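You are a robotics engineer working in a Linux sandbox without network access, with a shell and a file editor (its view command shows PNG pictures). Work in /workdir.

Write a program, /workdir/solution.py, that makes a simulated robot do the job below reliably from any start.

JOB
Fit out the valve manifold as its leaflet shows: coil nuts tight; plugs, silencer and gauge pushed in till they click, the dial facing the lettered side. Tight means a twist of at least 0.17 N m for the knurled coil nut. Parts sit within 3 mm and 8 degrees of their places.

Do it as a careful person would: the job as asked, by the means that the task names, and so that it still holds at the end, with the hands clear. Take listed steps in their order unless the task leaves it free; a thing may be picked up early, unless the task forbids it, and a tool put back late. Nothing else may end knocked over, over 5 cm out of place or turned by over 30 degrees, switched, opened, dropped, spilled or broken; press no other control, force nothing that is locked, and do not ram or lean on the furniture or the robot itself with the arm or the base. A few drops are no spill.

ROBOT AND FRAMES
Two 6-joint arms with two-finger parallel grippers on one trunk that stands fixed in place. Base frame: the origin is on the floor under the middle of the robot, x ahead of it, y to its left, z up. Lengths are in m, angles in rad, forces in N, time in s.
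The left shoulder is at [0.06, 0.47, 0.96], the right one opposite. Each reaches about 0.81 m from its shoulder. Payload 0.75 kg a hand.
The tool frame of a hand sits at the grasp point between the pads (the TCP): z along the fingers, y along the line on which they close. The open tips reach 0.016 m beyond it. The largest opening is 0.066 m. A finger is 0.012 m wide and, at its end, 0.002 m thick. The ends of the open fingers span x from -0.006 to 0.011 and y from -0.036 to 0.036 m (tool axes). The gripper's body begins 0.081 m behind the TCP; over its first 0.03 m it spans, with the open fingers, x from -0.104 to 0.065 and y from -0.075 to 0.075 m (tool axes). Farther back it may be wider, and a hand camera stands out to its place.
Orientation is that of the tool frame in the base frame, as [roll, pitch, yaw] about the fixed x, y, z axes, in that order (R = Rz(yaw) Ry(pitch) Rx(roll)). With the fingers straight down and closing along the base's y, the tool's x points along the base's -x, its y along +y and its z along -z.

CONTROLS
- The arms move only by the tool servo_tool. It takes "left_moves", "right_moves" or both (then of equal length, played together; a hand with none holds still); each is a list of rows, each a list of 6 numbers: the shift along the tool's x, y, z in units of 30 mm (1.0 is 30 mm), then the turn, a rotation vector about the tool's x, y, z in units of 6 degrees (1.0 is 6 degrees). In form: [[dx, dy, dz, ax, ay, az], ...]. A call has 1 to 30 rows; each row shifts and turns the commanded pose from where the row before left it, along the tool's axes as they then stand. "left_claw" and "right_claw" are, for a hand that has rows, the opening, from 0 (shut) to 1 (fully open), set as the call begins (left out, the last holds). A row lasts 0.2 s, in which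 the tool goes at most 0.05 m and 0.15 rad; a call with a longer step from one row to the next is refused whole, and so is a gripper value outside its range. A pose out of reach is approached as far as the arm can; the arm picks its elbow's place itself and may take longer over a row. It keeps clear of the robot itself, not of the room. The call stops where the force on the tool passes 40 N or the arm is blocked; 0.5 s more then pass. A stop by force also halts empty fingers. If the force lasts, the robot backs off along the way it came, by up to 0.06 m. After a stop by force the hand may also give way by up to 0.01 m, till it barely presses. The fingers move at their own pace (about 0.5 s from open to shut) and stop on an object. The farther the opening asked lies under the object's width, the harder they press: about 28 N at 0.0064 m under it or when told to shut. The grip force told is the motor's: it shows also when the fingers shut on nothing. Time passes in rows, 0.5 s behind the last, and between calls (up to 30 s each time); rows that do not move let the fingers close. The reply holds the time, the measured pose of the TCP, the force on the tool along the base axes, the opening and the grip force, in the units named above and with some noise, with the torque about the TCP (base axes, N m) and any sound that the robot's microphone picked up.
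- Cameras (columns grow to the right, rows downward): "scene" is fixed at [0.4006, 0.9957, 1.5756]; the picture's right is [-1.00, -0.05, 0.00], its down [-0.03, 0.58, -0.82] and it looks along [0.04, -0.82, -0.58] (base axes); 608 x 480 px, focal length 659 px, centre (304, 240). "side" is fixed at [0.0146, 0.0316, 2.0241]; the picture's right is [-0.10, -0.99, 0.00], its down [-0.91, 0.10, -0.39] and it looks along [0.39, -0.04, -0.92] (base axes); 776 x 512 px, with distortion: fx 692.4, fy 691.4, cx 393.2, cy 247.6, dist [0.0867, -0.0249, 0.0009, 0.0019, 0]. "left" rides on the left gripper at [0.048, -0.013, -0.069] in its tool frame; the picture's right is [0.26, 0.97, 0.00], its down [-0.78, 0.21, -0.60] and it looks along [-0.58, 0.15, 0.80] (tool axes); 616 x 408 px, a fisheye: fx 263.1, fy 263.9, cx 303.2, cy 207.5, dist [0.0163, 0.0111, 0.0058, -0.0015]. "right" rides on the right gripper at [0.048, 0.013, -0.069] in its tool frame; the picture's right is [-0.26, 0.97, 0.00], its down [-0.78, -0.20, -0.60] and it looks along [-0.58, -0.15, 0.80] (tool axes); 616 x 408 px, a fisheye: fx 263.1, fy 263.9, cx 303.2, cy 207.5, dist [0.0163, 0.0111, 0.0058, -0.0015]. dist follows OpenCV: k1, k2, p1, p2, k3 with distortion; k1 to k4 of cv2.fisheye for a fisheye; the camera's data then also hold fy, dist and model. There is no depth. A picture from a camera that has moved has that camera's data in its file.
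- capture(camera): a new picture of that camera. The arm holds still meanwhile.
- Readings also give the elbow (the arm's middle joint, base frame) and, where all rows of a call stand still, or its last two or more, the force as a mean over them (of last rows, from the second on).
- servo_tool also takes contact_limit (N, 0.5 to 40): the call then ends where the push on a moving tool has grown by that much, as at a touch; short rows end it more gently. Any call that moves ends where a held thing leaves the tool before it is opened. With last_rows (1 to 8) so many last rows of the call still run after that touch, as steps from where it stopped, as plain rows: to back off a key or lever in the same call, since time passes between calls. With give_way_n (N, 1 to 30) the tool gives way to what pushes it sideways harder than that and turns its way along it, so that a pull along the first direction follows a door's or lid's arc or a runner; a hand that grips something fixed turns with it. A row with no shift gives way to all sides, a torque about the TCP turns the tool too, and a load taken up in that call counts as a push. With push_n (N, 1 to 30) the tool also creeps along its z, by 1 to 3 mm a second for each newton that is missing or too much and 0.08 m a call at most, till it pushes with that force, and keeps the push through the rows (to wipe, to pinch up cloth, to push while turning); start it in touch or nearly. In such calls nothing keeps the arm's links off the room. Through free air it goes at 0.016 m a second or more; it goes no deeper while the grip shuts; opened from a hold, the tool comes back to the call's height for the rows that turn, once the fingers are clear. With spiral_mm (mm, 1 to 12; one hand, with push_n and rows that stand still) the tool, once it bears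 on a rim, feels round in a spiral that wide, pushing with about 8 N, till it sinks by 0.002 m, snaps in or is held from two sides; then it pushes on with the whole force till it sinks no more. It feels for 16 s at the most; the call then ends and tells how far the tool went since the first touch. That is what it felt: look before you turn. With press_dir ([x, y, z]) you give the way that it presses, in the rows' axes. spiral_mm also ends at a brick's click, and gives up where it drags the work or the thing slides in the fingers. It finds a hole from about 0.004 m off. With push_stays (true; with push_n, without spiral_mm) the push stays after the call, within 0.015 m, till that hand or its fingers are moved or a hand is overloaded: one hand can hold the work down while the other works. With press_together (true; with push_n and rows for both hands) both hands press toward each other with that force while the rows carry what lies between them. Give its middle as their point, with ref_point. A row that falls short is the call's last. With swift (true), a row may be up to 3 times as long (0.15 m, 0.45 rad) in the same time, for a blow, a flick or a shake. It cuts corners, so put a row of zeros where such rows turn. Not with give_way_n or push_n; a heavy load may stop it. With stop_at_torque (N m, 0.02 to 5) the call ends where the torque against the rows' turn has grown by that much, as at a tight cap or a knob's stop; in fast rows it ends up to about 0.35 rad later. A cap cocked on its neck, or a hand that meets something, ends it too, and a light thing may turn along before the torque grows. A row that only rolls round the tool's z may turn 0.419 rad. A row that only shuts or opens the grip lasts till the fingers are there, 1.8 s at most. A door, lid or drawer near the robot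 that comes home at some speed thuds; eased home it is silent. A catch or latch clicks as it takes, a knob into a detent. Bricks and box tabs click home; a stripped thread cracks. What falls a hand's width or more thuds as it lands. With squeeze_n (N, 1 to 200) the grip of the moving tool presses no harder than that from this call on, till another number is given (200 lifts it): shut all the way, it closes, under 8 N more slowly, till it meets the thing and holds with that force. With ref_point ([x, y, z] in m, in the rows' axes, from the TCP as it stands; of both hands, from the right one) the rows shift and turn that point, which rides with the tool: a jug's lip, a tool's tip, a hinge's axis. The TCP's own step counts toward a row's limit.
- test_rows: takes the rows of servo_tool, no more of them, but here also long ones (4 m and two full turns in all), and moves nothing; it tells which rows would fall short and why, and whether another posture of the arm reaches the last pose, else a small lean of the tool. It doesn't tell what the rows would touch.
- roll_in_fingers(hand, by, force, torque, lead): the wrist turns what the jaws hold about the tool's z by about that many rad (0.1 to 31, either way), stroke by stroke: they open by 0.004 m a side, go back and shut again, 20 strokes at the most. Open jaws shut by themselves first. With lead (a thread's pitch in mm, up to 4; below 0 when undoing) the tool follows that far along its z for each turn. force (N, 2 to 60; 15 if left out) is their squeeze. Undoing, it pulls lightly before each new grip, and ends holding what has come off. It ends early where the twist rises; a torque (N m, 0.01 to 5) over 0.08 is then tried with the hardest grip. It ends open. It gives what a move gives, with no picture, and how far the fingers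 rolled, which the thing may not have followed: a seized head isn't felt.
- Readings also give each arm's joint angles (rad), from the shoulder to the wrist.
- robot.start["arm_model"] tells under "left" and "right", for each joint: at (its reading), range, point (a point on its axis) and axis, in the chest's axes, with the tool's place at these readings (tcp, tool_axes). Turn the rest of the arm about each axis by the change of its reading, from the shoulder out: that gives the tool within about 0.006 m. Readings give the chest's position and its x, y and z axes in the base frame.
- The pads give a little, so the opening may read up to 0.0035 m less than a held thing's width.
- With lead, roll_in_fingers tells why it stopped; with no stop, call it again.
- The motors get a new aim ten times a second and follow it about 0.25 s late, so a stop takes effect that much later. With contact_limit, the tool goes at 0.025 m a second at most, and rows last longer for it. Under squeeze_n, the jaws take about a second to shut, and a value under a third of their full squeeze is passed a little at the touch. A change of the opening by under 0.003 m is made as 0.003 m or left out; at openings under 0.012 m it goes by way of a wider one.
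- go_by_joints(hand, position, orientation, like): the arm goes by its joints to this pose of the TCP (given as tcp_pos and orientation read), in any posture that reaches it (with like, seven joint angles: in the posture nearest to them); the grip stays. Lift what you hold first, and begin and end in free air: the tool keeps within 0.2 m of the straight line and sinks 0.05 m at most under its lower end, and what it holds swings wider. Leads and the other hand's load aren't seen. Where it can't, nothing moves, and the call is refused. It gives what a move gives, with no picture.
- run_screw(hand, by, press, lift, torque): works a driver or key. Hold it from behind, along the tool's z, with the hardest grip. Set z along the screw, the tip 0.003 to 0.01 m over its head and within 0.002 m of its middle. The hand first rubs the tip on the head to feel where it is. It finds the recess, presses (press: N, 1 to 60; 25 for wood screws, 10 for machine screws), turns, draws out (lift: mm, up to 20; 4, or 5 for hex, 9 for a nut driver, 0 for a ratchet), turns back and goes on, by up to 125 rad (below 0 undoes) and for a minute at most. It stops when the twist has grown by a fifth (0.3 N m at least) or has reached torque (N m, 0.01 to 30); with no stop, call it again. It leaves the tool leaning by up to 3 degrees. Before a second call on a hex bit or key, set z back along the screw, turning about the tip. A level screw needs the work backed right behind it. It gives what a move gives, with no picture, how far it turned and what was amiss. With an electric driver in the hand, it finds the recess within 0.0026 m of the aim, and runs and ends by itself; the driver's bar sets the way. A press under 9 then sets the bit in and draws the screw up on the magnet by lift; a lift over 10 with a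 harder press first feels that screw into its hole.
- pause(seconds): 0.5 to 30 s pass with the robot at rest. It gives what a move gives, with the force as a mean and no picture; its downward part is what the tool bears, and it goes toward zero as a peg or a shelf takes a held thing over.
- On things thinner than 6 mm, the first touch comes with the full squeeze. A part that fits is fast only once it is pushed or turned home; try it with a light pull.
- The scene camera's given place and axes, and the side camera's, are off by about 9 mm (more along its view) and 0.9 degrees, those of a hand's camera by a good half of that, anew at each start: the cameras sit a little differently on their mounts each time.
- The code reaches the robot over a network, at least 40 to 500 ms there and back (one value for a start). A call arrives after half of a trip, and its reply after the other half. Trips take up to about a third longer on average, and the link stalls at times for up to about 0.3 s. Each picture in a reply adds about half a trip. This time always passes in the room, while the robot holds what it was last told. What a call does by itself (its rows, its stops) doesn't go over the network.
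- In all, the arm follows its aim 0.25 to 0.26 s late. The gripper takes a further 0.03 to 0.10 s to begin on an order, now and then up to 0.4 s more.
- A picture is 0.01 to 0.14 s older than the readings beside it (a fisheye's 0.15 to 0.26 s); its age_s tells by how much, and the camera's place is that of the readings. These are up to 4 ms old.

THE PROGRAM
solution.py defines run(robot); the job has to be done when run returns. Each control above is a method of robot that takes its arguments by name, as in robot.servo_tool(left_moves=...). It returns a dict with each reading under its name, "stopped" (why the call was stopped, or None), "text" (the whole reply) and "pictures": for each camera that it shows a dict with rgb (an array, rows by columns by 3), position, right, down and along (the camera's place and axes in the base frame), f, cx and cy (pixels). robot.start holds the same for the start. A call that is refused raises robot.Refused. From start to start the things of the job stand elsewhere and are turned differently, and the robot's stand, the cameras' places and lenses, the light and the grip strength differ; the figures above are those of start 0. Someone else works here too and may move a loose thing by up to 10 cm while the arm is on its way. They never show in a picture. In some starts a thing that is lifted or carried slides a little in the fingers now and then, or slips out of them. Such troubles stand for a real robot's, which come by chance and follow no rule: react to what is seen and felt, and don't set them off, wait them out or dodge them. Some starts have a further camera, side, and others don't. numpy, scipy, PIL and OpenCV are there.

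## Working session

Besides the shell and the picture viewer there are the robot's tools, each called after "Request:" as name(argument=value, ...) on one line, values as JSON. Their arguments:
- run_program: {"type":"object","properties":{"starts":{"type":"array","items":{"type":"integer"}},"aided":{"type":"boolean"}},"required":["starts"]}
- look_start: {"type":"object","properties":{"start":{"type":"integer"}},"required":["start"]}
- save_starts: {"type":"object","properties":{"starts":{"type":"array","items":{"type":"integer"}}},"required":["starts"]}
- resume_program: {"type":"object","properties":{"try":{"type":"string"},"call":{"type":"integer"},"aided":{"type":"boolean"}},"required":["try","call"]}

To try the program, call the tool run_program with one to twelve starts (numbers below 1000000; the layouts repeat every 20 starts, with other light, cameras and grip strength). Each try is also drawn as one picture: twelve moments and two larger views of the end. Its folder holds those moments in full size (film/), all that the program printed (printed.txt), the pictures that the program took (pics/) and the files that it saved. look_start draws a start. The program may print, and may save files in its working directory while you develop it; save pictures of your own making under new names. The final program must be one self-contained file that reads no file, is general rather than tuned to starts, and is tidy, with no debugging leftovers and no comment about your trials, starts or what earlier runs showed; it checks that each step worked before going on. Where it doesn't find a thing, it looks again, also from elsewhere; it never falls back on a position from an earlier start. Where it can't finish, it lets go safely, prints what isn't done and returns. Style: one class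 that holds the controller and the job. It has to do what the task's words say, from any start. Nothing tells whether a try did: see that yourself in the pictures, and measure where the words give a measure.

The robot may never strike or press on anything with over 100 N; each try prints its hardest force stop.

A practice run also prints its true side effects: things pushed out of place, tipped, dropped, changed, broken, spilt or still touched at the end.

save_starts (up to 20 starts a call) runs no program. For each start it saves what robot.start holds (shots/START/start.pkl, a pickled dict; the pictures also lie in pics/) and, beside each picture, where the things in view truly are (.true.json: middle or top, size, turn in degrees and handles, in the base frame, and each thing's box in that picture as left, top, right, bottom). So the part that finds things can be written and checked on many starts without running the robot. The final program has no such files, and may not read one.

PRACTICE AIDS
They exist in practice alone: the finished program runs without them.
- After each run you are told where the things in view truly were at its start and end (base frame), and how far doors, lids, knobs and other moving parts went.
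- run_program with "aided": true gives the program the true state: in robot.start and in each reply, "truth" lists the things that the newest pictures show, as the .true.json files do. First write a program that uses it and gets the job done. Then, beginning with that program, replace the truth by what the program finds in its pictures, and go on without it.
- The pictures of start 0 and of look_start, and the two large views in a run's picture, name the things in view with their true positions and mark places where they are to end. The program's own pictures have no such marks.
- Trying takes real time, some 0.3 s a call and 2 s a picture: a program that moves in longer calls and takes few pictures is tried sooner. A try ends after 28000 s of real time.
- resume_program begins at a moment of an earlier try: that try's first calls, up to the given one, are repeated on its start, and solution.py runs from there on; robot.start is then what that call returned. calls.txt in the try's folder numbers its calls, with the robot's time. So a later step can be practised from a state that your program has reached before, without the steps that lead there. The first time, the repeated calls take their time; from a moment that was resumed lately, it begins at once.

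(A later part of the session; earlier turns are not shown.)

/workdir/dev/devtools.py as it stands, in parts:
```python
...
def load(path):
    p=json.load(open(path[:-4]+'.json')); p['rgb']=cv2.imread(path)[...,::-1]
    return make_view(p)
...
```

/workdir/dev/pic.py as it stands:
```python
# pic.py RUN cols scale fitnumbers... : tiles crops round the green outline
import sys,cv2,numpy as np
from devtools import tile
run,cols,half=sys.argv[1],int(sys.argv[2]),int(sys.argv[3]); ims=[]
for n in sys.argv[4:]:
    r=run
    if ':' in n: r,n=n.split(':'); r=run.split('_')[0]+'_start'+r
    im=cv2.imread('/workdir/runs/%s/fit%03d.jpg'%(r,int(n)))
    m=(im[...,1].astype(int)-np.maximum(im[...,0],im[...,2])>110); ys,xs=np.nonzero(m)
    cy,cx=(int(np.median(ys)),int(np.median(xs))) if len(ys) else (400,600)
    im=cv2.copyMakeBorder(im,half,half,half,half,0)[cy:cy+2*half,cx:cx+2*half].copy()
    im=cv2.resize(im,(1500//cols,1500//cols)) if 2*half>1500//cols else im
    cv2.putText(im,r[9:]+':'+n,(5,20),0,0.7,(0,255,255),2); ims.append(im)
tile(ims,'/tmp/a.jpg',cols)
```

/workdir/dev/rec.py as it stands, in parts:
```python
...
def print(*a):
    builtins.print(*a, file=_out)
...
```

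```bash
cd /workdir/runs; sed -n 625,655p 052_start124/dbg.txt | grep -v "^absorb" | cut -c1-190; echo; sed -n 436,450p 052_start117/dbg.txt | grep -v "^absorb" | cut -c1-190; echo;  sed -n 470,650p 052_start120/dbg.txt | grep -v "^absorb\|   miss" | cut -c1-200
```

```text
plan True  9.86 [ 0.   -0.    0.02  0.    3.14  0.  ] [ 0.42 -0.32  0.74] 17 -> [ 0.43 -0.04  0.82] 0
 #361[779] r servo 12 claw=0.58 p [ 414.8 -316.4  791.8] F [2 1 5] w 37.9 g 0 Tz -0.07 
fit081 coil nut sup 0.8  155 [ 416.09 -317.2   748.42] [ -1.22 -10.65  18.18]
 #363[781] r servo 7  p [ 410.  -318.9  768.5] F [-3 -1  4] w 37.9 g 0 Tz -0.08 
fit082 coil nut sup 0.92  155 [ 414.46 -317.19  749.76] [-0.37 -4.09 19.1 ]
   pick miss [ 3.72 -0.45  1.33  1.92 -5.68  0.08]
 #365[783] r servo 3  p [ 415.2 -315.6  770.6] F [-9 -4  4] w 37.9 g 0 Tz 0.06 
   pick miss [-2.39  0.97 -0.33 -0.07 -0.14 -0.29]
 #366[784] r servo 4 claw=0.00 p [ 415.4 -315.5  770.7] F [-7 -3  3] w 23.8 g 33 Tz 0.07 
 #367[786] r servo 5  p [ 413.9 -316.   813.1] F [ 1  0 -7] w 23.8 g 33 Tz -0.01 
 #368[790] r servo 17  p [429.4 -37.9 868.2] F [-6 -8  1] w 23.8 g 33 Tz -0.03 
fit083 held coil nut sup 0.83  130 [427.03 -40.14 847.72] [-1.96  3.59 45.22]
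   held change [-0.05  0.19  0.27 -0.06  3.02  0.01]
fit084 manifold sup 0.78  269 [407.46 -94.63 746.95] [-0.71 -0.56  0.18]
   line [-1.47 -2.56 23.95]
 #370[792] r servo 3  p [431.2 -35.9 866. ] F [16 18 -2] w 23.8 g 33 Tz -0.04 
   at [ 1.07  0.26 21.94]
fit085 held coil nut sup 0.81  130 [429.59 -37.04 845.45] [-0.15  0.24 45.35]
   held change [-0.12  0.03  0.06  0.01  0.35  0.  ]
fit086 manifold sup 0.81  248 [407.44 -94.36 746.24] [-0.59 -0.42  0.26]
   line [ 0.98  0.42 22.34]
 #372[794] r servo 3  p [430.4 -36.1 860.4] F [15 18 -2] w 23.8 g 33 Tz -0.03 
   at [ 0.25  0.12 16.62]
 #373[795] r servo 5  p [430.  -36.1 852.7] F [-4 -7 12] w 23.7 g 33 Tz -0.03 
   at [-0.03  0.32  8.91]
 #374[798] r servo 8 stop_at_torque=0.15 p [426.8 -40.4 848.5] F [-7 -8 14] w 22.3 g 33 Tz 0.02 
   turned [0.81 0.14 5.11]
fitting the coil nut 3: a place is out of the right arm's reach
fitting the coil nut 3: a place is out of the right arm's reach

   reverse False
CHECKPOINT coilnut2 call 226 clock 9262
plan True  4.51 [0.   0.   0.02 0.   3.14 0.  ] [0.48 0.26 0.75] 0 -> [0.43 0.16 0.82] 0
 #227[470] l servo 29 claw=0.58 p [482.6 264.9 794.9] F [ 2 -1  4] w 36.7 g 0 Tz 0.03 
fit060 coil nut sup 0.96  156 [484.53 261.94 749.81] [ -0.03  -0.15 -29.77]
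 #229[473] l servo 7  p [484.1 260.9 770.5] F [1 0 4] w 36.7 g 0 Tz 0.07 
fit061 coil nut sup 0.97  154 [483.96 261.89 750.24] [ -0.    -0.28 -30.04]
   pick miss [-0.76 -0.78 -0.64  0.26  0.02  0.21]
   pick miss [-0.76 -0.78 -0.64  0.26  0.02  0.21]
 #231[475] l servo 4 claw=0.00 p [484.  261.1 770.1] F [-1  1  7] w 23.5 g 31 Tz 0.07 
 #232[477] l servo 5  p [483.8 260.3 812.7] F [-1 -1 -8] w 23.5 g 31 Tz -0.02 
fitting the coil nut 3: a place is out of the left arm's reach
 #233[479] l servo 5  p [484.2 260.8 858.5] F [ 0  0 -6] w 23.5 g 31 Tz 0.00 
 #234[486] l servo 10  p [418.5 257.5 793.4] F [2 1 4] w 23.5 g 32 Tz -0.03 
fit062 held coil nut sup 0.89  123 [418.33 257.27 772.93] [ -0.02  -0.24 -29.56]

 #250[534] r servo 10 claw=1.00 p [ 444.4 -162.   819.9] F [2 3 4] w 66.0 g 0 Tz 0.05 
fit067 coil nut sup 0.81  158 [ 445.64 -161.14  746.33] [ 0.2  -0.82  0.19]
spot coil nut [ 445.64 -161.14  746.33] 0.85 0.81 0 158
plan False ROUGH 7.33 [ 0.    0.    0.02 -0.01 -3.13  0.01] [ 0.45 -0.16  0.75] 1 -> [ 0.42 -0.31  0.75] 1
 #252[546] r servo 14 claw=0.48 p [ 446.7 -161.2  794.1] F [2 2 4] w 32.0 g 0 Tz 0.02 
fit068 coil nut sup 0.97  155 [ 444.27 -160.82  748.29] [ 0.18 -0.66  0.07]
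 #254[549] r servo 7  p [ 442.7 -161.   770.3] F [3 2 4] w 32.0 g 0 Tz 0.01 
fit069 coil nut sup 0.91  154 [ 443.64 -160.94  748.99] [ 0.04 -0.65 -0.36]
   pick miss [ 0.89 -0.12 -1.71 -0.04 -0.21  0.07]
   pick miss [ 0.89 -0.12 -1.71 -0.04 -0.21  0.07]
 #256[551] r servo 4 claw=0.00 p [ 442.5 -161.   769.9] F [-1 -2  8] w 22.0 g 32 Tz 0.02 
 #257[552] r servo 5  p [ 441.3 -162.1  810.2] F [-1 -2 -6] w 22.0 g 33 Tz -0.01 
 #258[556] r servo 16  p [ 421.5 -313.4  795.6] F [3 0 3] w 22.0 g 33 Tz 0.04 
fit070 held coil nut sup 0.97  102 [ 422.9  -312.99  774.8 ] [ 0.66 -0.56  0.28]
   held change [ 0.12  0.12  0.13 -0.    0.55 -0.  ]
 #260[559] r servo 9  p [ 419.3 -313.2  769.5] F [-3 -3 18] w 22.0 g 34 Tz -0.06 
   at [-0.75  1.57  2.12]
 #261[561] r servo 2 claw=0.58 p [ 419.2 -313.2  769.6] F [0 0 0] w 38.0 g 0 Tz -0.02 
 #262[563] r servo 5  p [ 417.6 -313.7  805.5] F [-1 -2 -8] w 38.0 g 0 Tz -0.01 
 #263[566] r servo 12  p [ 358.1 -420.9  997.9] F [ 2  1 -6] w 38.0 g 0 Tz 0.00 
 #264[567] l servo 2 claw=0.52 p [357.9 419.1 998.3] F [ 2  0 -1] w 34.0 g 0 Tz 0.00 
 #265[572] l servo 19  p [376.2 200.7 840.2] F [3 0 4] w 34.0 g 0 Tz -0.27 
fit071 manifold sup 0.76  552 [405.27 105.8  747.03] [-0.38 -0.31 -0.35]
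slide miss [ -0.91 210.87   0.1    0.     0.   -13.62]
 #267[573] r servo 2 claw=0.52 p [ 358.6 -421.2 1000.4] F [ 1  0 -5] w 34.0 g 0 Tz -0.01 
 #268[578] r servo 22  p [377.3  13.1 837.2] F [3 3 4] w 34.0 g 0 Tz 0.17 
fit072 manifold sup 0.76  541 [404.14 107.18 747.08] [ 0.53 -0.08 -0.79]
slide miss [ -1.33 210.42  -0.1    0.     0.   -14.91]
 #270[581] l servo 6  p [375.5 175.4 806.9] F [-6  5  4] w 34.0 g 0 Tz -0.24 
 #271[582] l servo 2 claw=0.00 p [375.1 174.9 806.5] F [-8  8  8] w 14.6 g 33 Tz 0.04 
 #272[583] r servo 5  p [373.   37.4 806.3] F [ -8 -11   5] w 34.0 g 0 Tz 0.25 
 #273[584] r servo 2 claw=0.00 p [372.7  38.4 806.5] F [-2 -6  6] w 18.4 g 33 Tz 0.21 
 #274[586] l servo 7  p [375.3 174.4 806.5] F [-8 19  6] w 14.6 g 33 Tz 0.02 
 #274[586] r servo 7  p [372.7  37.9 806.4] F [ 6 16 -9] w 18.4 g 33 Tz 0.19 
 #275[588] l servo 7  p [374.  155.7 806.4] F [-13  18   5] w 14.6 g 33 Tz 0.11 
 #275[588] r servo 7  p [373.6  19.8 806.8] F [ 12  22 -10] w 18.4 g 33 Tz 0.45 
 #276[591] l servo 7  p [373.6 136.2 806. ] F [-12  20   5] w 14.6 g 33 Tz 0.07 
 #276[591] r servo 7  p [374.    0.6 807.3] F [ 11  22 -10] w 18.6 g 33 Tz 0.41 
 #277[593] l servo 7  p [373.6 116.7 805.9] F [-13  19   3] w 14.6 g 33 Tz 0.09 
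 #277[593] r servo 7  p [374.1 -18.8 807.9] F [ 13  24 -11] w 18.4 g 33 Tz 0.38 
 #278[595] l servo 7  p [373.3  97.  805.9] F [-13  20   3] w 14.6 g 32 Tz -0.02 
 #278[595] r servo 7  p [374.4 -38.5 808.4] F [ 12  22 -11] w 18.6 g 33 Tz 0.41 
 #279[597] l servo 7  p [373.7  77.8 806. ] F [-14  21   5] w 14.6 g 33 Tz -0.03 
 #279[597] r servo 7  p [374.2 -57.9 808.7] F [ 12  22 -11] w 18.6 g 33 Tz 0.23 
 #280[599] l servo 7  p [373.8  59.8 806. ] F [-16  22   3] w 14.6 g 33 Tz 0.34 
 #280[599] r servo 7  p [374.  -75.7 809.3] F [ 12  21 -10] w 18.4 g 33 Tz 0.17 
 #281[601] l servo 7  p [374.7  40.6 805.9] F [-16  20   3] w 14.6 g 33 Tz 0.29 
 #281[601] r servo 7  p [374.2 -95.2 809.6] F [ 13  21 -10] w 18.4 g 33 Tz 0.22 
 #282[603] l servo 7  p [375.   22.  805.9] F [-16  23   3] w 14.6 g 33 Tz 0.15 
 #282[603] r servo 7  p [ 374.6 -113.8  810. ] F [12 20 -9] w 18.4 g 33 Tz 0.18 
 #283[605] l servo 7  p [376.8   4.2 804.9] F [-17  28   3] w 12.6 g 33 Tz 0.26 
 #283[605] r servo 7  p [ 376.5 -134.4  809.5] F [12 18 -7] w 18.4 g 33 Tz -0.03 
 #284[606] l servo 7  p [377.1   1.6 804.9] F [2 2 4] w 12.6 g 33 Tz 0.15 stopped in row 4 (right hand): the held thing left the tool; the commanded pose is now the
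 #284[606] r servo 7  p [ 377.7 -148.9  805.4] F [-3 -2  0] w 0.0 g 25 Tz -0.12 stopped in row 4 (right hand): the held thing left the tool; the commanded pose is now the
 #285[607] l servo 3  p [376.9   1.7 805. ] F [ 3 -3 -3] w 12.6 g 33 Tz -0.29 
 #285[607] r servo 3  p [ 377.1 -147.8  805.4] F [ 1  1 -2] w 0.0 g 25 Tz 0.13 
 #286[608] l servo 2 claw=0.55 p [377.5   1.6 805. ] F [-1  0 -3] w 35.6 g 0 Tz 0.17 
 #287[610] r servo 2 claw=0.55 p [ 377.6 -147.5  805.8] F [ 1  1 -3] w 36.0 g 0 Tz 0.13 
 #288[610] l servo 2  p [376.4  23.7 841.7] F [  9 -10  -5] w 35.6 g 0 Tz 0.20 
 #289[612] r servo 2  p [ 377.8 -169.1  839.5] F [ 8  6 -7] w 36.0 g 0 Tz -0.15 
 #290[612] l servo 2 claw=0.52 p [376.   24.9 841.7] F [ 6 -8 -6] w 35.6 g 0 Tz 0.19 
fit073 manifold sup 0.78  548 [408.12 -54.89 746.53] [-0.16 -0.29  1.29]
slide miss [ 2.71 50.34 -0.18  0.    0.   22.52]
 #292[617] r servo 2 claw=0.52 p [ 376.5 -170.1  839.7] F [ 6  5 -5] w 33.0 g 0 Tz -0.14 
 #293[619] r servo 6  p [ 379.6 -147.3  840.6] F [2 0 4] w 33.0 g 0 Tz 0.20 
fit074 manifold sup 0.76  583 [406.16 -55.31 745.96] [ 0.36 -0.08  0.79]
slide miss [ 1.61 49.64 -0.33  0.    0.   17.41]
 #295[622] l servo 6  p [376.2  14.1 805.2] F [-6  9  4] w 35.6 g 0 Tz -0.26 
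 #296[623] l servo 2 claw=0.00 p [376.7  13.6 805.4] F [-1  6  7] w 14.6 g 33 Tz -0.17 
 #297[625] r servo 6  p [ 376.2 -125.5  805.7] F [-7 -6  4] w 33.0 g 0 Tz 0.24 
 #298[626] r servo 2 claw=0.00 p [ 377.2 -125.4  805.6] F [-7 -9  5] w 18.4 g 33 Tz -0.12 
 #299[628] l servo 7  p [376.6  13.2 805.4] F [-5 15  3] w 14.6 g 33 Tz -0.07 
 #299[628] r servo 7  p [ 377.1 -125.7  805.6] F [ 7 14 -9] w 18.4 g 32 Tz 0.03 
 #300[630] l servo 7  p [374.8  -1.7 805.2] F [-14  27   5] w 14.6 g 33 Tz 0.35 
 #300[630] r servo 7  p [ 376.8 -139.7  805.6] F [ 12  19 -10] w 18.4 g 33 Tz 0.19 
 #301[632] l servo 7  p [374.6 -19.6 804.8] F [-15  28   3] w 14.6 g 33 Tz 0.31 
 #301[632] r servo 7  p [ 376.2 -156.3  806.2] F [11 18 -9] w 18.4 g 33 Tz 0.13 
 #302[634] l servo 7  p [373.8 -36.4 805. ] F [-15  26   2] w 14.6 g 33 Tz 0.35 
 #302[634] r servo 7  p [ 375.4 -172.6  806.8] F [10 17 -8] w 18.4 g 33 Tz 0.13 
 #303[636] l servo 7  p [373.4 -37.7 804.9] F [-15  24   2] w 14.6 g 33 Tz 0.30 
 #303[636] r servo 7  p [ 375.4 -174.1  806.8] F [13 19 -9] w 18.4 g 33 Tz 0.41 
 #304[637] l servo 3  p [373.5 -37.6 804.9] F [-6  6 -3] w 14.6 g 33 Tz 0.30 
 #304[637] r servo 3  p [ 375.5 -174.   806.9] F [ 2  1 -2] w 18.4 g 33 Tz 0.19 
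 #305[638] l servo 2 claw=0.55 p [373.7 -37.7 805.2] F [-5  5 -2] w 35.6 g 0 Tz 0.19 
 #306[639] r servo 2 claw=0.55 p [ 375.5 -173.4  807.4] F [0 0 0] w 35.6 g 0 Tz -0.12 
 #307[640] l servo 2  p [375.  -16.7 838.9] F [  8 -11  -5] w 35.6 g 0 Tz 0.20 
 #308[641] r servo 2  p [ 375.3 -196.   838.6] F [ 8  6 -6] w 35.6 g 0 Tz -0.20 
 #309[642] l servo 2 claw=0.52 p [375.5 -15.2 838.7] F [ 8 -9 -6] w 35.6 g 0 Tz 0.23 
fit075 manifold sup 0.79  553 [ 405.89 -102.26  745.87] [-0.23 -0.02  2.02]
slide miss [ 0.85  3.13 -0.55  0.    0.   35.12]
CHECKPOINT R call 310 clock 9579
 #311[648] l servo 21  p [358.2 420.7 996.2] F [ 1 -1 -7] w 35.6 g 0 Tz -0.02 
 #312[652] r servo 18 claw=1.00 p [ 336.7 -349.2  936.4] F [10  4  0] w 66.0 g 0 Tz -0.01 
 #314[656] r servo 9 claw=1.00 p [ 423.7 -315.   819.9] F [2 2 4] w 66.0 g 0 Tz 0.01 
fit076 coil nut sup 0.8  167 [ 430.51 -312.41  749.9 ] [  97.64   13.7  -134.37]
spot coil nut [ 430.51 -312.41  749.9 ] 71.97 0.8 0 167
plan False  127.96 [-0.01  0.    0.01 -0.    1.4  -0.  ] [ 0.42 -0.32  0.75] 108 -> [ 0.42 -0.32  0.76] 90
 #316[678] r servo 12 claw=0.58 p [ 424.1 -313.8  799.7] F [3 0 4] w 38.0 g 0 Tz 0.00 
fit077 coil nut sup 0.53  203 [ 415.41 -317.07  756.58] [-12.47 111.99   7.63]
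 #318[681] r servo 10  p [ 425.4 -314.2  763.6] F [1 1 7] w 37.8 g 0 Tz -0.06 
fit078 coil nut sup 0.43  202 [ 414.46 -316.25  757.45] [ -9.53 106.02   6.55]
   pick miss [-0.19 -0.32 -1.86  0.35 -0.11 -0.14]
   pick miss [-0.19 -0.32 -1.86  0.35 -0.11 -0.14]
 #320[683] r servo 4 claw=0.00 p [ 425.3 -313.2  763.4] F [ 4  1 10] w 23.8 g 33 Tz -0.01 
 #321[684] r servo 5  p [ 423.6 -314.7  804.4] F [-1 -1 -8] w 23.8 g 33 Tz 0.02 
 #322[688] r servo 13  p [ 422.6 -314.9  797.2] F [2 1 4] w 23.8 g 33 Tz 0.07 
fit079 held coil nut sup 0.43  171 [ 421.51 -316.37  782.6 ] [-22.4   84.01  24.09]
   held change [ 3.38 -0.63  4.63  0.15 -3.29  0.02]
 #324[691] r servo 9  p [ 420.8 -315.3  766.8] F [ 0 -1  6] w 23.8 g 33 Tz 0.12 
   at [-0.49 -0.8  -2.24]
 #325[693] r servo 2 claw=0.60 p [ 420.7 -315.3  766.8] F [ 2  1 -1] w 39.8 g 0 Tz -0.01 
 #326[694] r servo 5  p [ 420.6 -315.8  809.2] F [-1 -2 -7] w 39.8 g 0 Tz -0.02 
plan False  82.83 [-0.01  0.    0.01  0.    2.36 -0.  ] [ 0.42 -0.32  0.76] 90 -> [ 0.42 -0.25  0.75] 0
 #327[717] r servo 20 claw=0.58 p [ 430.5 -308.2  807. ] F [-7 -4  4] w 39.8 g 0 Tz 0.03 
fit080 coil nut sup 0.39  156 [ 414.65 -320.36  754.48] [-23.07  85.97  23.95]
fitting the coil nut 3: the coil nut isn't where it was
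 #329[719] r servo 2 claw=0.85 p [ 430.4 -308.2  807.1] F [-9 -4  0] w 55.8 g 0 Tz 0.01 
 #330[720] r servo 5  p [ 430.5 -308.4  845.9] F [ 0  0 -6] w 55.8 g 0 Tz -0.04 
 #331[724] r servo 14 claw=1.00 p [ 332.3 -354.1  940.6] F [9 5 1] w 65.8 g 0 Tz -0.03 
 #333[727] r servo 9 claw=1.00 p [ 421.3 -314.6  820.7] F [2 1 5] w 65.8 g 0 Tz -0.04 
fit081 coil nut sup 0.82  170 [ 433.05 -311.46  748.64] [  98.96   16.32 -132.67]
spot coil nut [ 433.05 -311.46  748.64] 73.56 0.82 0 170
plan False  127.5 [-0.01  0.    0.01 -0.    1.4  -0.  ] [ 0.42 -0.32  0.75] 106 -> [ 0.42 -0.32  0.76] 90
 #335[751] r servo 11 claw=0.58 p [ 427.  -312.9  796.7] F [2 1 5] w 37.8 g 0 Tz 0.00 
fit082 coil nut sup 0.5  203 [ 416.31 -316.76  757.77] [-14.46 110.84   9.25]
 #337[754] r servo 9  p [ 427.9 -313.6  763.5] F [4 1 8] w 37.8 g 0 Tz -0.03 
fit083 coil nut sup 0.38  199 [ 415.94 -316.12  756.62] [-11.27 103.66   8.5 ]
   pick miss [-0.26 -0.48 -3.22 -0.21  0.05  0.12]
 #339[755] r servo 3  p [ 428.2 -313.6  763.3] F [ 3  1 15] w 37.6 g 0 Tz -0.08 
   pick miss [-0.56 -0.57 -3.05  0.19 -0.06  0.11]
 #340[756] r servo 2  p [ 428.2 -313.6  763.3] F [-1  0 11] w 37.6 g 0 Tz 0.06 
 #341[758] r servo 4 claw=0.00 p [ 428.5 -313.3  763.6] F [-3 -1  5] w 22.2 g 33 Tz -0.02 
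 #342[759] r servo 5  p [ 426.4 -314.8  799.9] F [-2 -1 -7] w 22.2 g 33 Tz -0.05 
 #343[763] r servo 13  p [ 422.7 -314.8  801.6] F [2 2 4] w 22.2 g 32 Tz 0.03 
fit084 held coil nut sup 0.43  147 [ 421.84 -316.36  785.9 ] [-22.6   84.46  23.66]
   held change [ 2.7  -0.87  5.04  0.2  -3.08 -0.  ]
 #345[766] r servo 10  p [ 420.3 -314.   766.5] F [3 0 4] w 22.2 g 34 Tz 0.03 
   at [-1.12  0.45 -4.32]
 #346[767] r servo 2 claw=0.58 p [ 420.1 -314.1  766.4] F [ 2  1 -1] w 38.2 g 0 Tz -0.05 
 #347[769] r servo 5  p [ 419.4 -314.6  809. ] F [ 0  0 -7] w 38.2 g 0 Tz -0.04 
plan False  82.83 [-0.01  0.    0.01  0.    2.36 -0.  ] [ 0.41 -0.32  0.76] 90 -> [ 0.42 -0.25  0.75] 0
 #348[790] r servo 20 claw=0.58 p [ 429.8 -307.9  805.8] F [-6 -5  4] w 38.2 g 0 Tz 0.04 
fit085 coil nut sup 0.44  154 [ 413.01 -319.9   754.92] [-23.13  85.    24.23]
fitting the coil nut 3: the coil nut isn't where it was
 #350[792] r servo 2 claw=0.82 p [ 429.7 -307.9  806.1] F [-9 -4  1] w 54.2 g 0 Tz -0.03 
 #351[794] r servo 5  p [ 431.3 -307.2  845.2] F [ 0  0 -7] w 54.2 g 0 Tz -0.03 
```

```bash
cd /workdir/dev; python3 - <<'EOF'
import pickle,numpy as np
np.set_printoptions(precision=3,suppress=True)
log=pickle.load(open('../runs/052_start124/log.pkl','rb'))
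print(np.array(log[0][2]['arm_model']['right']['range']).T)
for c in range(368,len(log)): print(c,log[c][0],np.array(log[c][2]['right_joint angles']))
log=pickle.load(open('../runs/052_start117/log.pkl','rb'))
for c in range(230,250): print(c,log[c][0],np.array(log[c][2]['left_joint angles']))
EOF
grep -n "absorb" ../runs/052_start124/dbg.txt | tail -1;  sed -n 420,470p ../runs/052_start117/dbg.txt | grep  "absorb\|manifold"; python3 pic.py 052_start120 4 110 67 76 77 78 79 80 81 82
```

```text
[[-3.054 -1.815  0.     0.035 -3.054 -1.833 -3.054]
 [ 3.054  1.222  0.     3.107  3.054  2.199  3.054]]
368 servo_tool [ 0.881  0.913  0.     0.757 -0.047  1.471  0.099]
646:absorb 2.61 [-17.09  -4.49   7.87  47.2   10.59 -33.79] [406.64 -93.53 746.03   3.87]
fit058 manifold sup 0.74  582 [404.45 105.47 747.54] [-0.41 -0.34 -1.67]
absorb 2.47 [-17.94  -5.27   6.97  35.69  27.27 -38.58] [404.9  106.32 747.23 -27.86]
fit063 manifold sup 0.8  244 [405.95 104.94 747.27] [-0.43 -0.45 -1.38]
absorb 3.23 [-18.13  -4.68   7.1   35.72  26.75 -38.96] [404.97 106.34 746.87 -27.92]
fit065 manifold sup 0.76  402 [405.35 106.23 746.77] [-0.06  0.4  -1.76]
absorb 1.43 [-18.17  -4.7    7.13  35.68  26.66 -39.26] [405.04 106.35 746.87 -28.28]
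fit067 manifold sup 0.76  254 [404.2  106.7  746.34] [-0.77  0.85 -1.47]
absorb 4.84 [-17.96  -4.22   6.6   35.22  26.56 -38.82] [405.14 106.29 746.74 -28.18]Traceback (most recent call last):
  File "<stdin>", line 5, in <module>
KeyError: 'right_joint angles'
```

View /tmp/a.jpg

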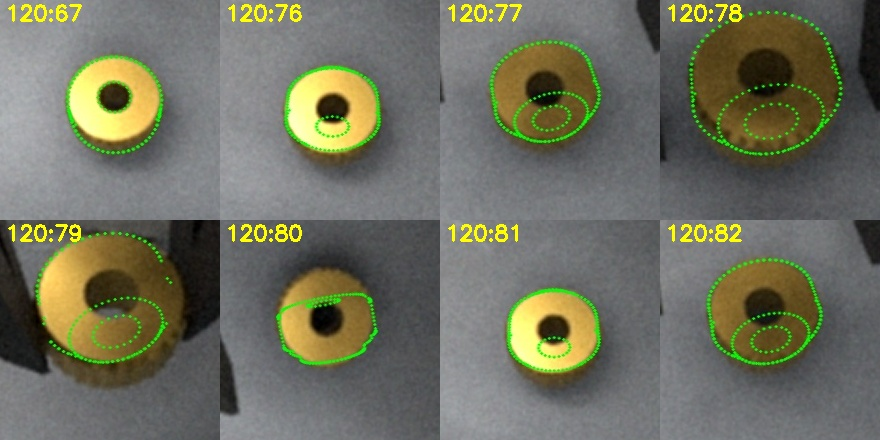

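```bash
cd /workdir/dev; cat det.py
```

```text
# ---------------------------------------------------------------- finding things in a whole picture

def blue_spots(view):
    """The middles of the blue patches in a picture, largest first."""
    red, green, blue = cv2.split(cv2.GaussianBlur(view.rgb, (0, 0), 1.0))
    mask = (blue - red > 0.33 * blue + 6) & (blue > 1.05 * green)
    _, _, stats, _ = cv2.connectedComponentsWithStats(mask.astype(np.uint8))
    stats = sorted((s for s in stats[1:] if s[4] >= 8), key=lambda s: -s[4])[:14]
    return np.array([s[:2] + (s[2:4] - 1) / 2 for s in stats]).reshape(-1, 2)


def find_manifold(view, camera, shape, covers=()):
    """The manifold's pose in the camera's frame, from its row of blue rings; None if it isn't there."""
    spots = blue_spots(view)
    if len(spots) < 3:
        return None
    rings = np.array([(x, y, PORT_TOP) for x, y, _ in PORTS.values()]) * MM
    sights = rays(view, spots) @ camera[:3, :3].T
    below = np.flatnonzero(sights[:, 2] < -0.15)
    guesses = []
    for i, j in permutations(below, 2):
        first, last = sights[i] / -sights[i, 2], sights[j] / -sights[j, 2]
        for a, b in ((0, 3), (0, 2), (1, 3)):
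            height = (rings[a, 1] - rings[b, 1]) / np.linalg.norm(first - last)
            pose = upright((0, 0, 0), np.arctan2(*(first - last)[1::-1]) - np.pi / 2)
            pose[:3, 3] = camera[:3, 3] + height * first - apply(pose, rings[a])
            pose = inverse(camera) @ pose
            expected = project(view, apply(pose, rings))
            misses = np.linalg.norm(expected[:, None] - spots, axis=2).min(1) / np.linalg.norm(spots[i] - spots[j])
            if np.sum(misses < 0.06) >= 3 and 0.04 < height < 1.6:
                guesses.append((np.minimum(misses, 0.06).sum(), pose))
    best = None
    for _, pose in sorted(guesses, key=lambda guess: guess[0])[:4]:
        pivot = frame(rings.mean(0))
        leans = [pose @ pivot @ frame(axes=turn([0, a * DEG, 0])) @ inverse(pivot) for a in (-6, -3, 0, 3, 6)]
        fit = locate(view, shape, pose, spread(15, 5), covers, radius=6, variants=leans)
        fit = refine(view, shape, fit.pose, pose, spread(15, 5), covers)
        if best is None or fit.support > best.support:
            best = fit
        if best.support > 0.75:
            break
    return best if best is not None and best.support > 0.55 else None


def tint_mask(view, tint):
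    """How much each pixel looks like the tint, from 0 to 1."""
    if tint not in view.masks:
        red, green, blue = cv2.split(cv2.GaussianBlur(view.rgb, (0, 0), 1.0) + 4)
        if tint == RED:
            share = (1 - np.maximum(green, blue) / red - 0.25) / 0.2
        elif tint == BRASS:
            share = np.minimum((1 - blue / green - 0.1) / 0.15, (red / green - 0.88) / 0.1)
            share = np.minimum(share, (green / red - 0.5) / 0.1)
        else:
            share = (0.7 - (view.grey + 4) / np.percentile(view.grey + 4, 70)) / 0.2
        view.masks[tint] = np.clip(share, 0, 1).astype(np.float32)
    return view.masks[tint]


def explained(sights, tint, covers):
    """Which sights (in the camera's frame) end on a known thing of this tint."""
    eye, flat = np.zeros(3), sights.reshape(-1, 3)
    alike = depths([part for part in covers if part.tint == tint], eye, flat, 1.5 * MM)
    others = depths([part for part in covers if part.tint != tint], eye, flat, -1 * MM)
    return (alike < others).reshape(sights.shape[:-1])


def likely_sights(view, kind, level, covers):
    """The directions, likeliest first, of patches with the part's colour and the size it has at that level."""
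    pixels = np.stack(np.meshgrid(np.arange(0, view.size[0], 2), np.arange(0, view.size[1], 2)), -1)
    sights = rays(view, pixels)
    known = cv2.resize(explained(sights, kind.tint, covers).astype(np.float32), tuple(view.size))
    sights = sights @ view.pose[:3, :3].T
    reach = (view.pose[2, 3] - level) / np.maximum(-sights[..., 2], 1e-3)
    radius = view.focal[0] * kind.radius / np.maximum(reach, 0.03)
    mask = tint_mask(view, kind.tint)
    if kind.tint == DARK:  # a dial or a label counts with what surrounds it
        _, labels, stats, _ = cv2.connectedComponentsWithStats((mask == 0).astype(np.uint8), connectivity=4)
        mask = np.maximum(mask, (labels > 0) & (stats[labels, 4] < 5 * radius.max() ** 2))
    mask = mask * (1 - known)

    def ring(share):
        spots = [(pixels + share * radius[..., None] * [np.cos(a), np.sin(a)]).astype(np.float32)
                 for a in np.arange(12) * np.pi / 6]
        return np.mean([cv2.remap(mask, spot, None, cv2.INTER_LINEAR) for spot in spots], 0)

    scores = cv2.GaussianBlur((ring(0.5) + 2 * ring(0.85)) / 3 - 0.7 * ring(1.7), (0, 0), 1.5)
    scores[(reach > 0.5) | ~in_picture(view, pixels, 12)] = 0
    rows, columns = np.nonzero((scores >= cv2.dilate(scores, np.ones((9, 9), np.uint8))) & (scores > 0.15))
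    return sights[rows, columns][np.argsort(-scores[rows, columns])]


def likeness(view, shape, pose, covers):
    """How much of a shape (pose in the camera's frame) has its own colours in the picture."""
    solids, eye = moved([part for part in shape if part.tint < ANY], pose), np.zeros(3)
    corners = project(view, np.vstack([part.edges[:, :3] for part in solids]))
    pixels = np.stack(np.meshgrid(*np.linspace(corners.min(0), corners.max(0), 18).T), -1).reshape(-1, 2)
    sights = rays(view, pixels)
    entries = np.array([entry(part, eye, sights) for part in solids])
    own = np.flatnonzero((entries.min(0) < depths(covers, eye, sights, 1.0 * MM)) & in_picture(view, pixels))
    columns, rows = np.rint(pixels[own]).astype(int).T
    tints, grey = np.array([part.tint for part in solids])[entries.argmin(0)[own]], view.grey[rows, columns] + 4
    shares = np.zeros(len(own))
    for tint in set(tints) - {LIGHT}:
        shares[tints == tint] = tint_mask(view, tint)[rows, columns][tints == tint]
    if np.any(tints == DARK):  # dials and labels are light by comparison with their housings, unless both glare
        lightness = grey / np.median(grey[tints == DARK])
        shares = np.where(tints == LIGHT, np.clip(lightness - 2, 0.5 * (grey > 250), 1), shares)
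    return float(np.mean(shares)) if len(own) else 0.0


def fit_part(view, shape, guesses, shift, angle, covers, radius=12, alike=0.6):
    """Fit a part near the best of some guesses. These, and the doubts (mm, degrees), are in the room's axes.
    The support is marked down where less than the share `alike` of the part has its own colours."""
    variants = [inverse(view.pose) @ guess for guess in guesses]
    found = [match + (pose,) for pose in variants for match in slide(view, shape, pose, radius, covers, 2)]
    fits = []
    for _, pose, variant in sorted(found, key=lambda match: -match[0])[:3 + len(guesses) // 8]:
        axes = np.kron(np.eye(2), (view.pose @ variant)[:3, :3])
        fit = refine(view, shape, pose, variant, axes.T @ spread(shift, angle) @ axes, covers)
        like = likeness(view, shape, fit.pose, covers)
        fit.merit = fit.support * like * fit.count ** 0.25
        fit.support *= min(like / alike, 1)
        fits.append(fit)
    best = max(fits, key=lambda fit: fit.merit, default=None)
    if best is None or best.count < 20:
        return Record(pose=guesses[0], support=0.0, merit=0.0, count=0)
    best.pose = view.pose @ best.pose
    return best


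def fit_fallen(view, kind, spot, covers):
    """Fit a part that lies over a spot: on one of its sides, or else leaning in whatever way."""
    guesses = [resting(kind, rest, spot, yaw) for rest in kind.rests
               for yaw in YAWS[:1 if kind.round and abs(rest[2, 2]) > 0.9 else None]]
    best = fit_part(view, kind.whole, guesses, (15, 15, 5), (6, 6, 15), covers, radius=20)
    middle, chance = frame(kind.waist * UP), np.random.default_rng(0)
    for scatter in (90, 30, 15, 10):
        if best.support < 0.8 and (scatter == 90 or best.support > 0.25):
            turns = chance.normal(0, scatter * DEG, (30 + scatter * (1 if kind.round else 3), 3))
            guesses = [best.pose @ middle @ frame(axes=turn(vector)) @ inverse(middle) for vector in turns]
            fit = fit_part(view, kind.whole, guesses, (15, 15, 10), 20, covers, radius=16)
            best = max(best, fit, key=lambda fit: fit.merit)
    return best


def face_shades(view, pose, points, normal, covers, least_slant, tint=LIGHT):
    """The picture's brightness (or other tint) at points (mm) on a part's face; None unless that is in plain sight."""
    pose = inverse(view.pose) @ pose
    points = apply(pose, points * MM)
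    middle, pixels = points.reshape(-1, 3).mean(0), project(view, points)
    if (np.linalg.norm(middle) > 0.2 or -unit(middle) @ pose[:3, :3] @ normal < np.sin(least_slant)
            or not in_picture(view, pixels).all() or hidden(covers, np.zeros(3), points.reshape(-1, 3)).mean() > 0.1):
        return None
    return map_coordinates(view.channels[tint] + 4, [pixels[..., 1], pixels[..., 0]], order=1)


def label_inverted(view, pose, covers):
    """Whether a coil's label sits low and has the gap in its writing on the wrong side."""
    y, z = np.meshgrid(np.arange(-8, 8.1, 0.5), np.arange(9, 25, 0.5))
    shades = face_shades(view, pose, np.stack([np.full_like(y, -15.8), y, z], -1), [-1, 0, 0], covers, 10 * DEG)
    if shades is None:
        return False
    writing = (z > 13) & (z < 20)
    gap = shades[writing & (np.abs(y + 2.2) < 0.6)].mean() - shades[writing & (np.abs(y - 2.2) < 0.6)].mean()
    return gap + shades[z > 21.5].mean() - shades[z < 12].mean() < -0.2 * np.ptp(shades)


def nut_inverted(view, pose, covers):
    """Whether a nut shows its collar where its smooth top should be, or the reverse."""
    angle, radius = np.meshgrid(YAWS, np.arange(5.8, 10.4, 0.3))
    ring = np.stack([radius * np.cos(angle), radius * np.sin(angle), np.full_like(angle, 13.3)], -1)
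    for facing, smooth in ((pose, True), (pose @ NUT.flip, False)):
        shades = face_shades(view, facing, ring, UP, covers, 35 * DEG)
        if shades is not None:
            trend = np.polynomial.polynomial.polyfit(radius[:, 0], shades, 1)
            roughness = np.std(shades - trend[0] - trend[1] * radius, 0) / shades.mean(0)
            return (np.median(roughness) < 0.025) != smooth
    return False


def needle(view, pose, covers):
    """What the place of a gauge's dial shows: None unless that is in plain sight; else whether it has a red needle,
    and the gauge's pose, turned about the dial's axis to suit that needle."""
    grid = np.stack(np.meshgrid(*[np.arange(-15, 15.1, 0.4)] * 2), -1).reshape(-1, 2)
    grid = grid[np.linalg.norm(grid, axis=1) < 15]
    points = np.c_[np.zeros(len(grid)), grid] + DIAL
    reds, greys = (face_shades(view, pose, points, [-1, 0, 0], covers, 20 * DEG, tint) for tint in (RED, LIGHT))
    if reds is None:
        return None
    redness = (reds - 4 - np.median(reds - 4) * greys / np.median(greys)) / np.median(greys)
    weights = np.clip(redness - 0.4 * redness.max(), 0, None) + 1e-9
    (across, along), axes = np.linalg.eigh(np.cov(grid.T, aweights=weights))
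    y, z = axes[:, 1] * np.sign(axes[:, 1] @ np.average(grid, 0, weights))
    roll = frame(DIAL * MM, turn([np.arctan2(z, y) - NEEDLE, 0, 0])) @ frame(-DIAL * MM)
    return Record(found=redness.max() > 0.05 and across < 1.8 and 4 < along < 30, pose=pose @ roll)


def gauge_reversed(view, pose, covers):
    """Whether a gauge shows its dial where its back should be, or the reverse; None if it shows neither."""
    for facing, dial in ((pose, True), (pose @ GAUGE.flip, False)):
        shown = needle(view, facing, covers)
        if shown is not None:
            return bool(shown.found) != dial
    return None


def right_way_round(view, kind, pose, covers):
    """The pose, flipped if the part's markings show that it lies the other way round."""
    test = {COIL.name: label_inverted, NUT.name: nut_inverted, GAUGE.name: gauge_reversed}.get(kind.name)
    return pose @ kind.flip if test and test(view, pose, covers) else pose
```

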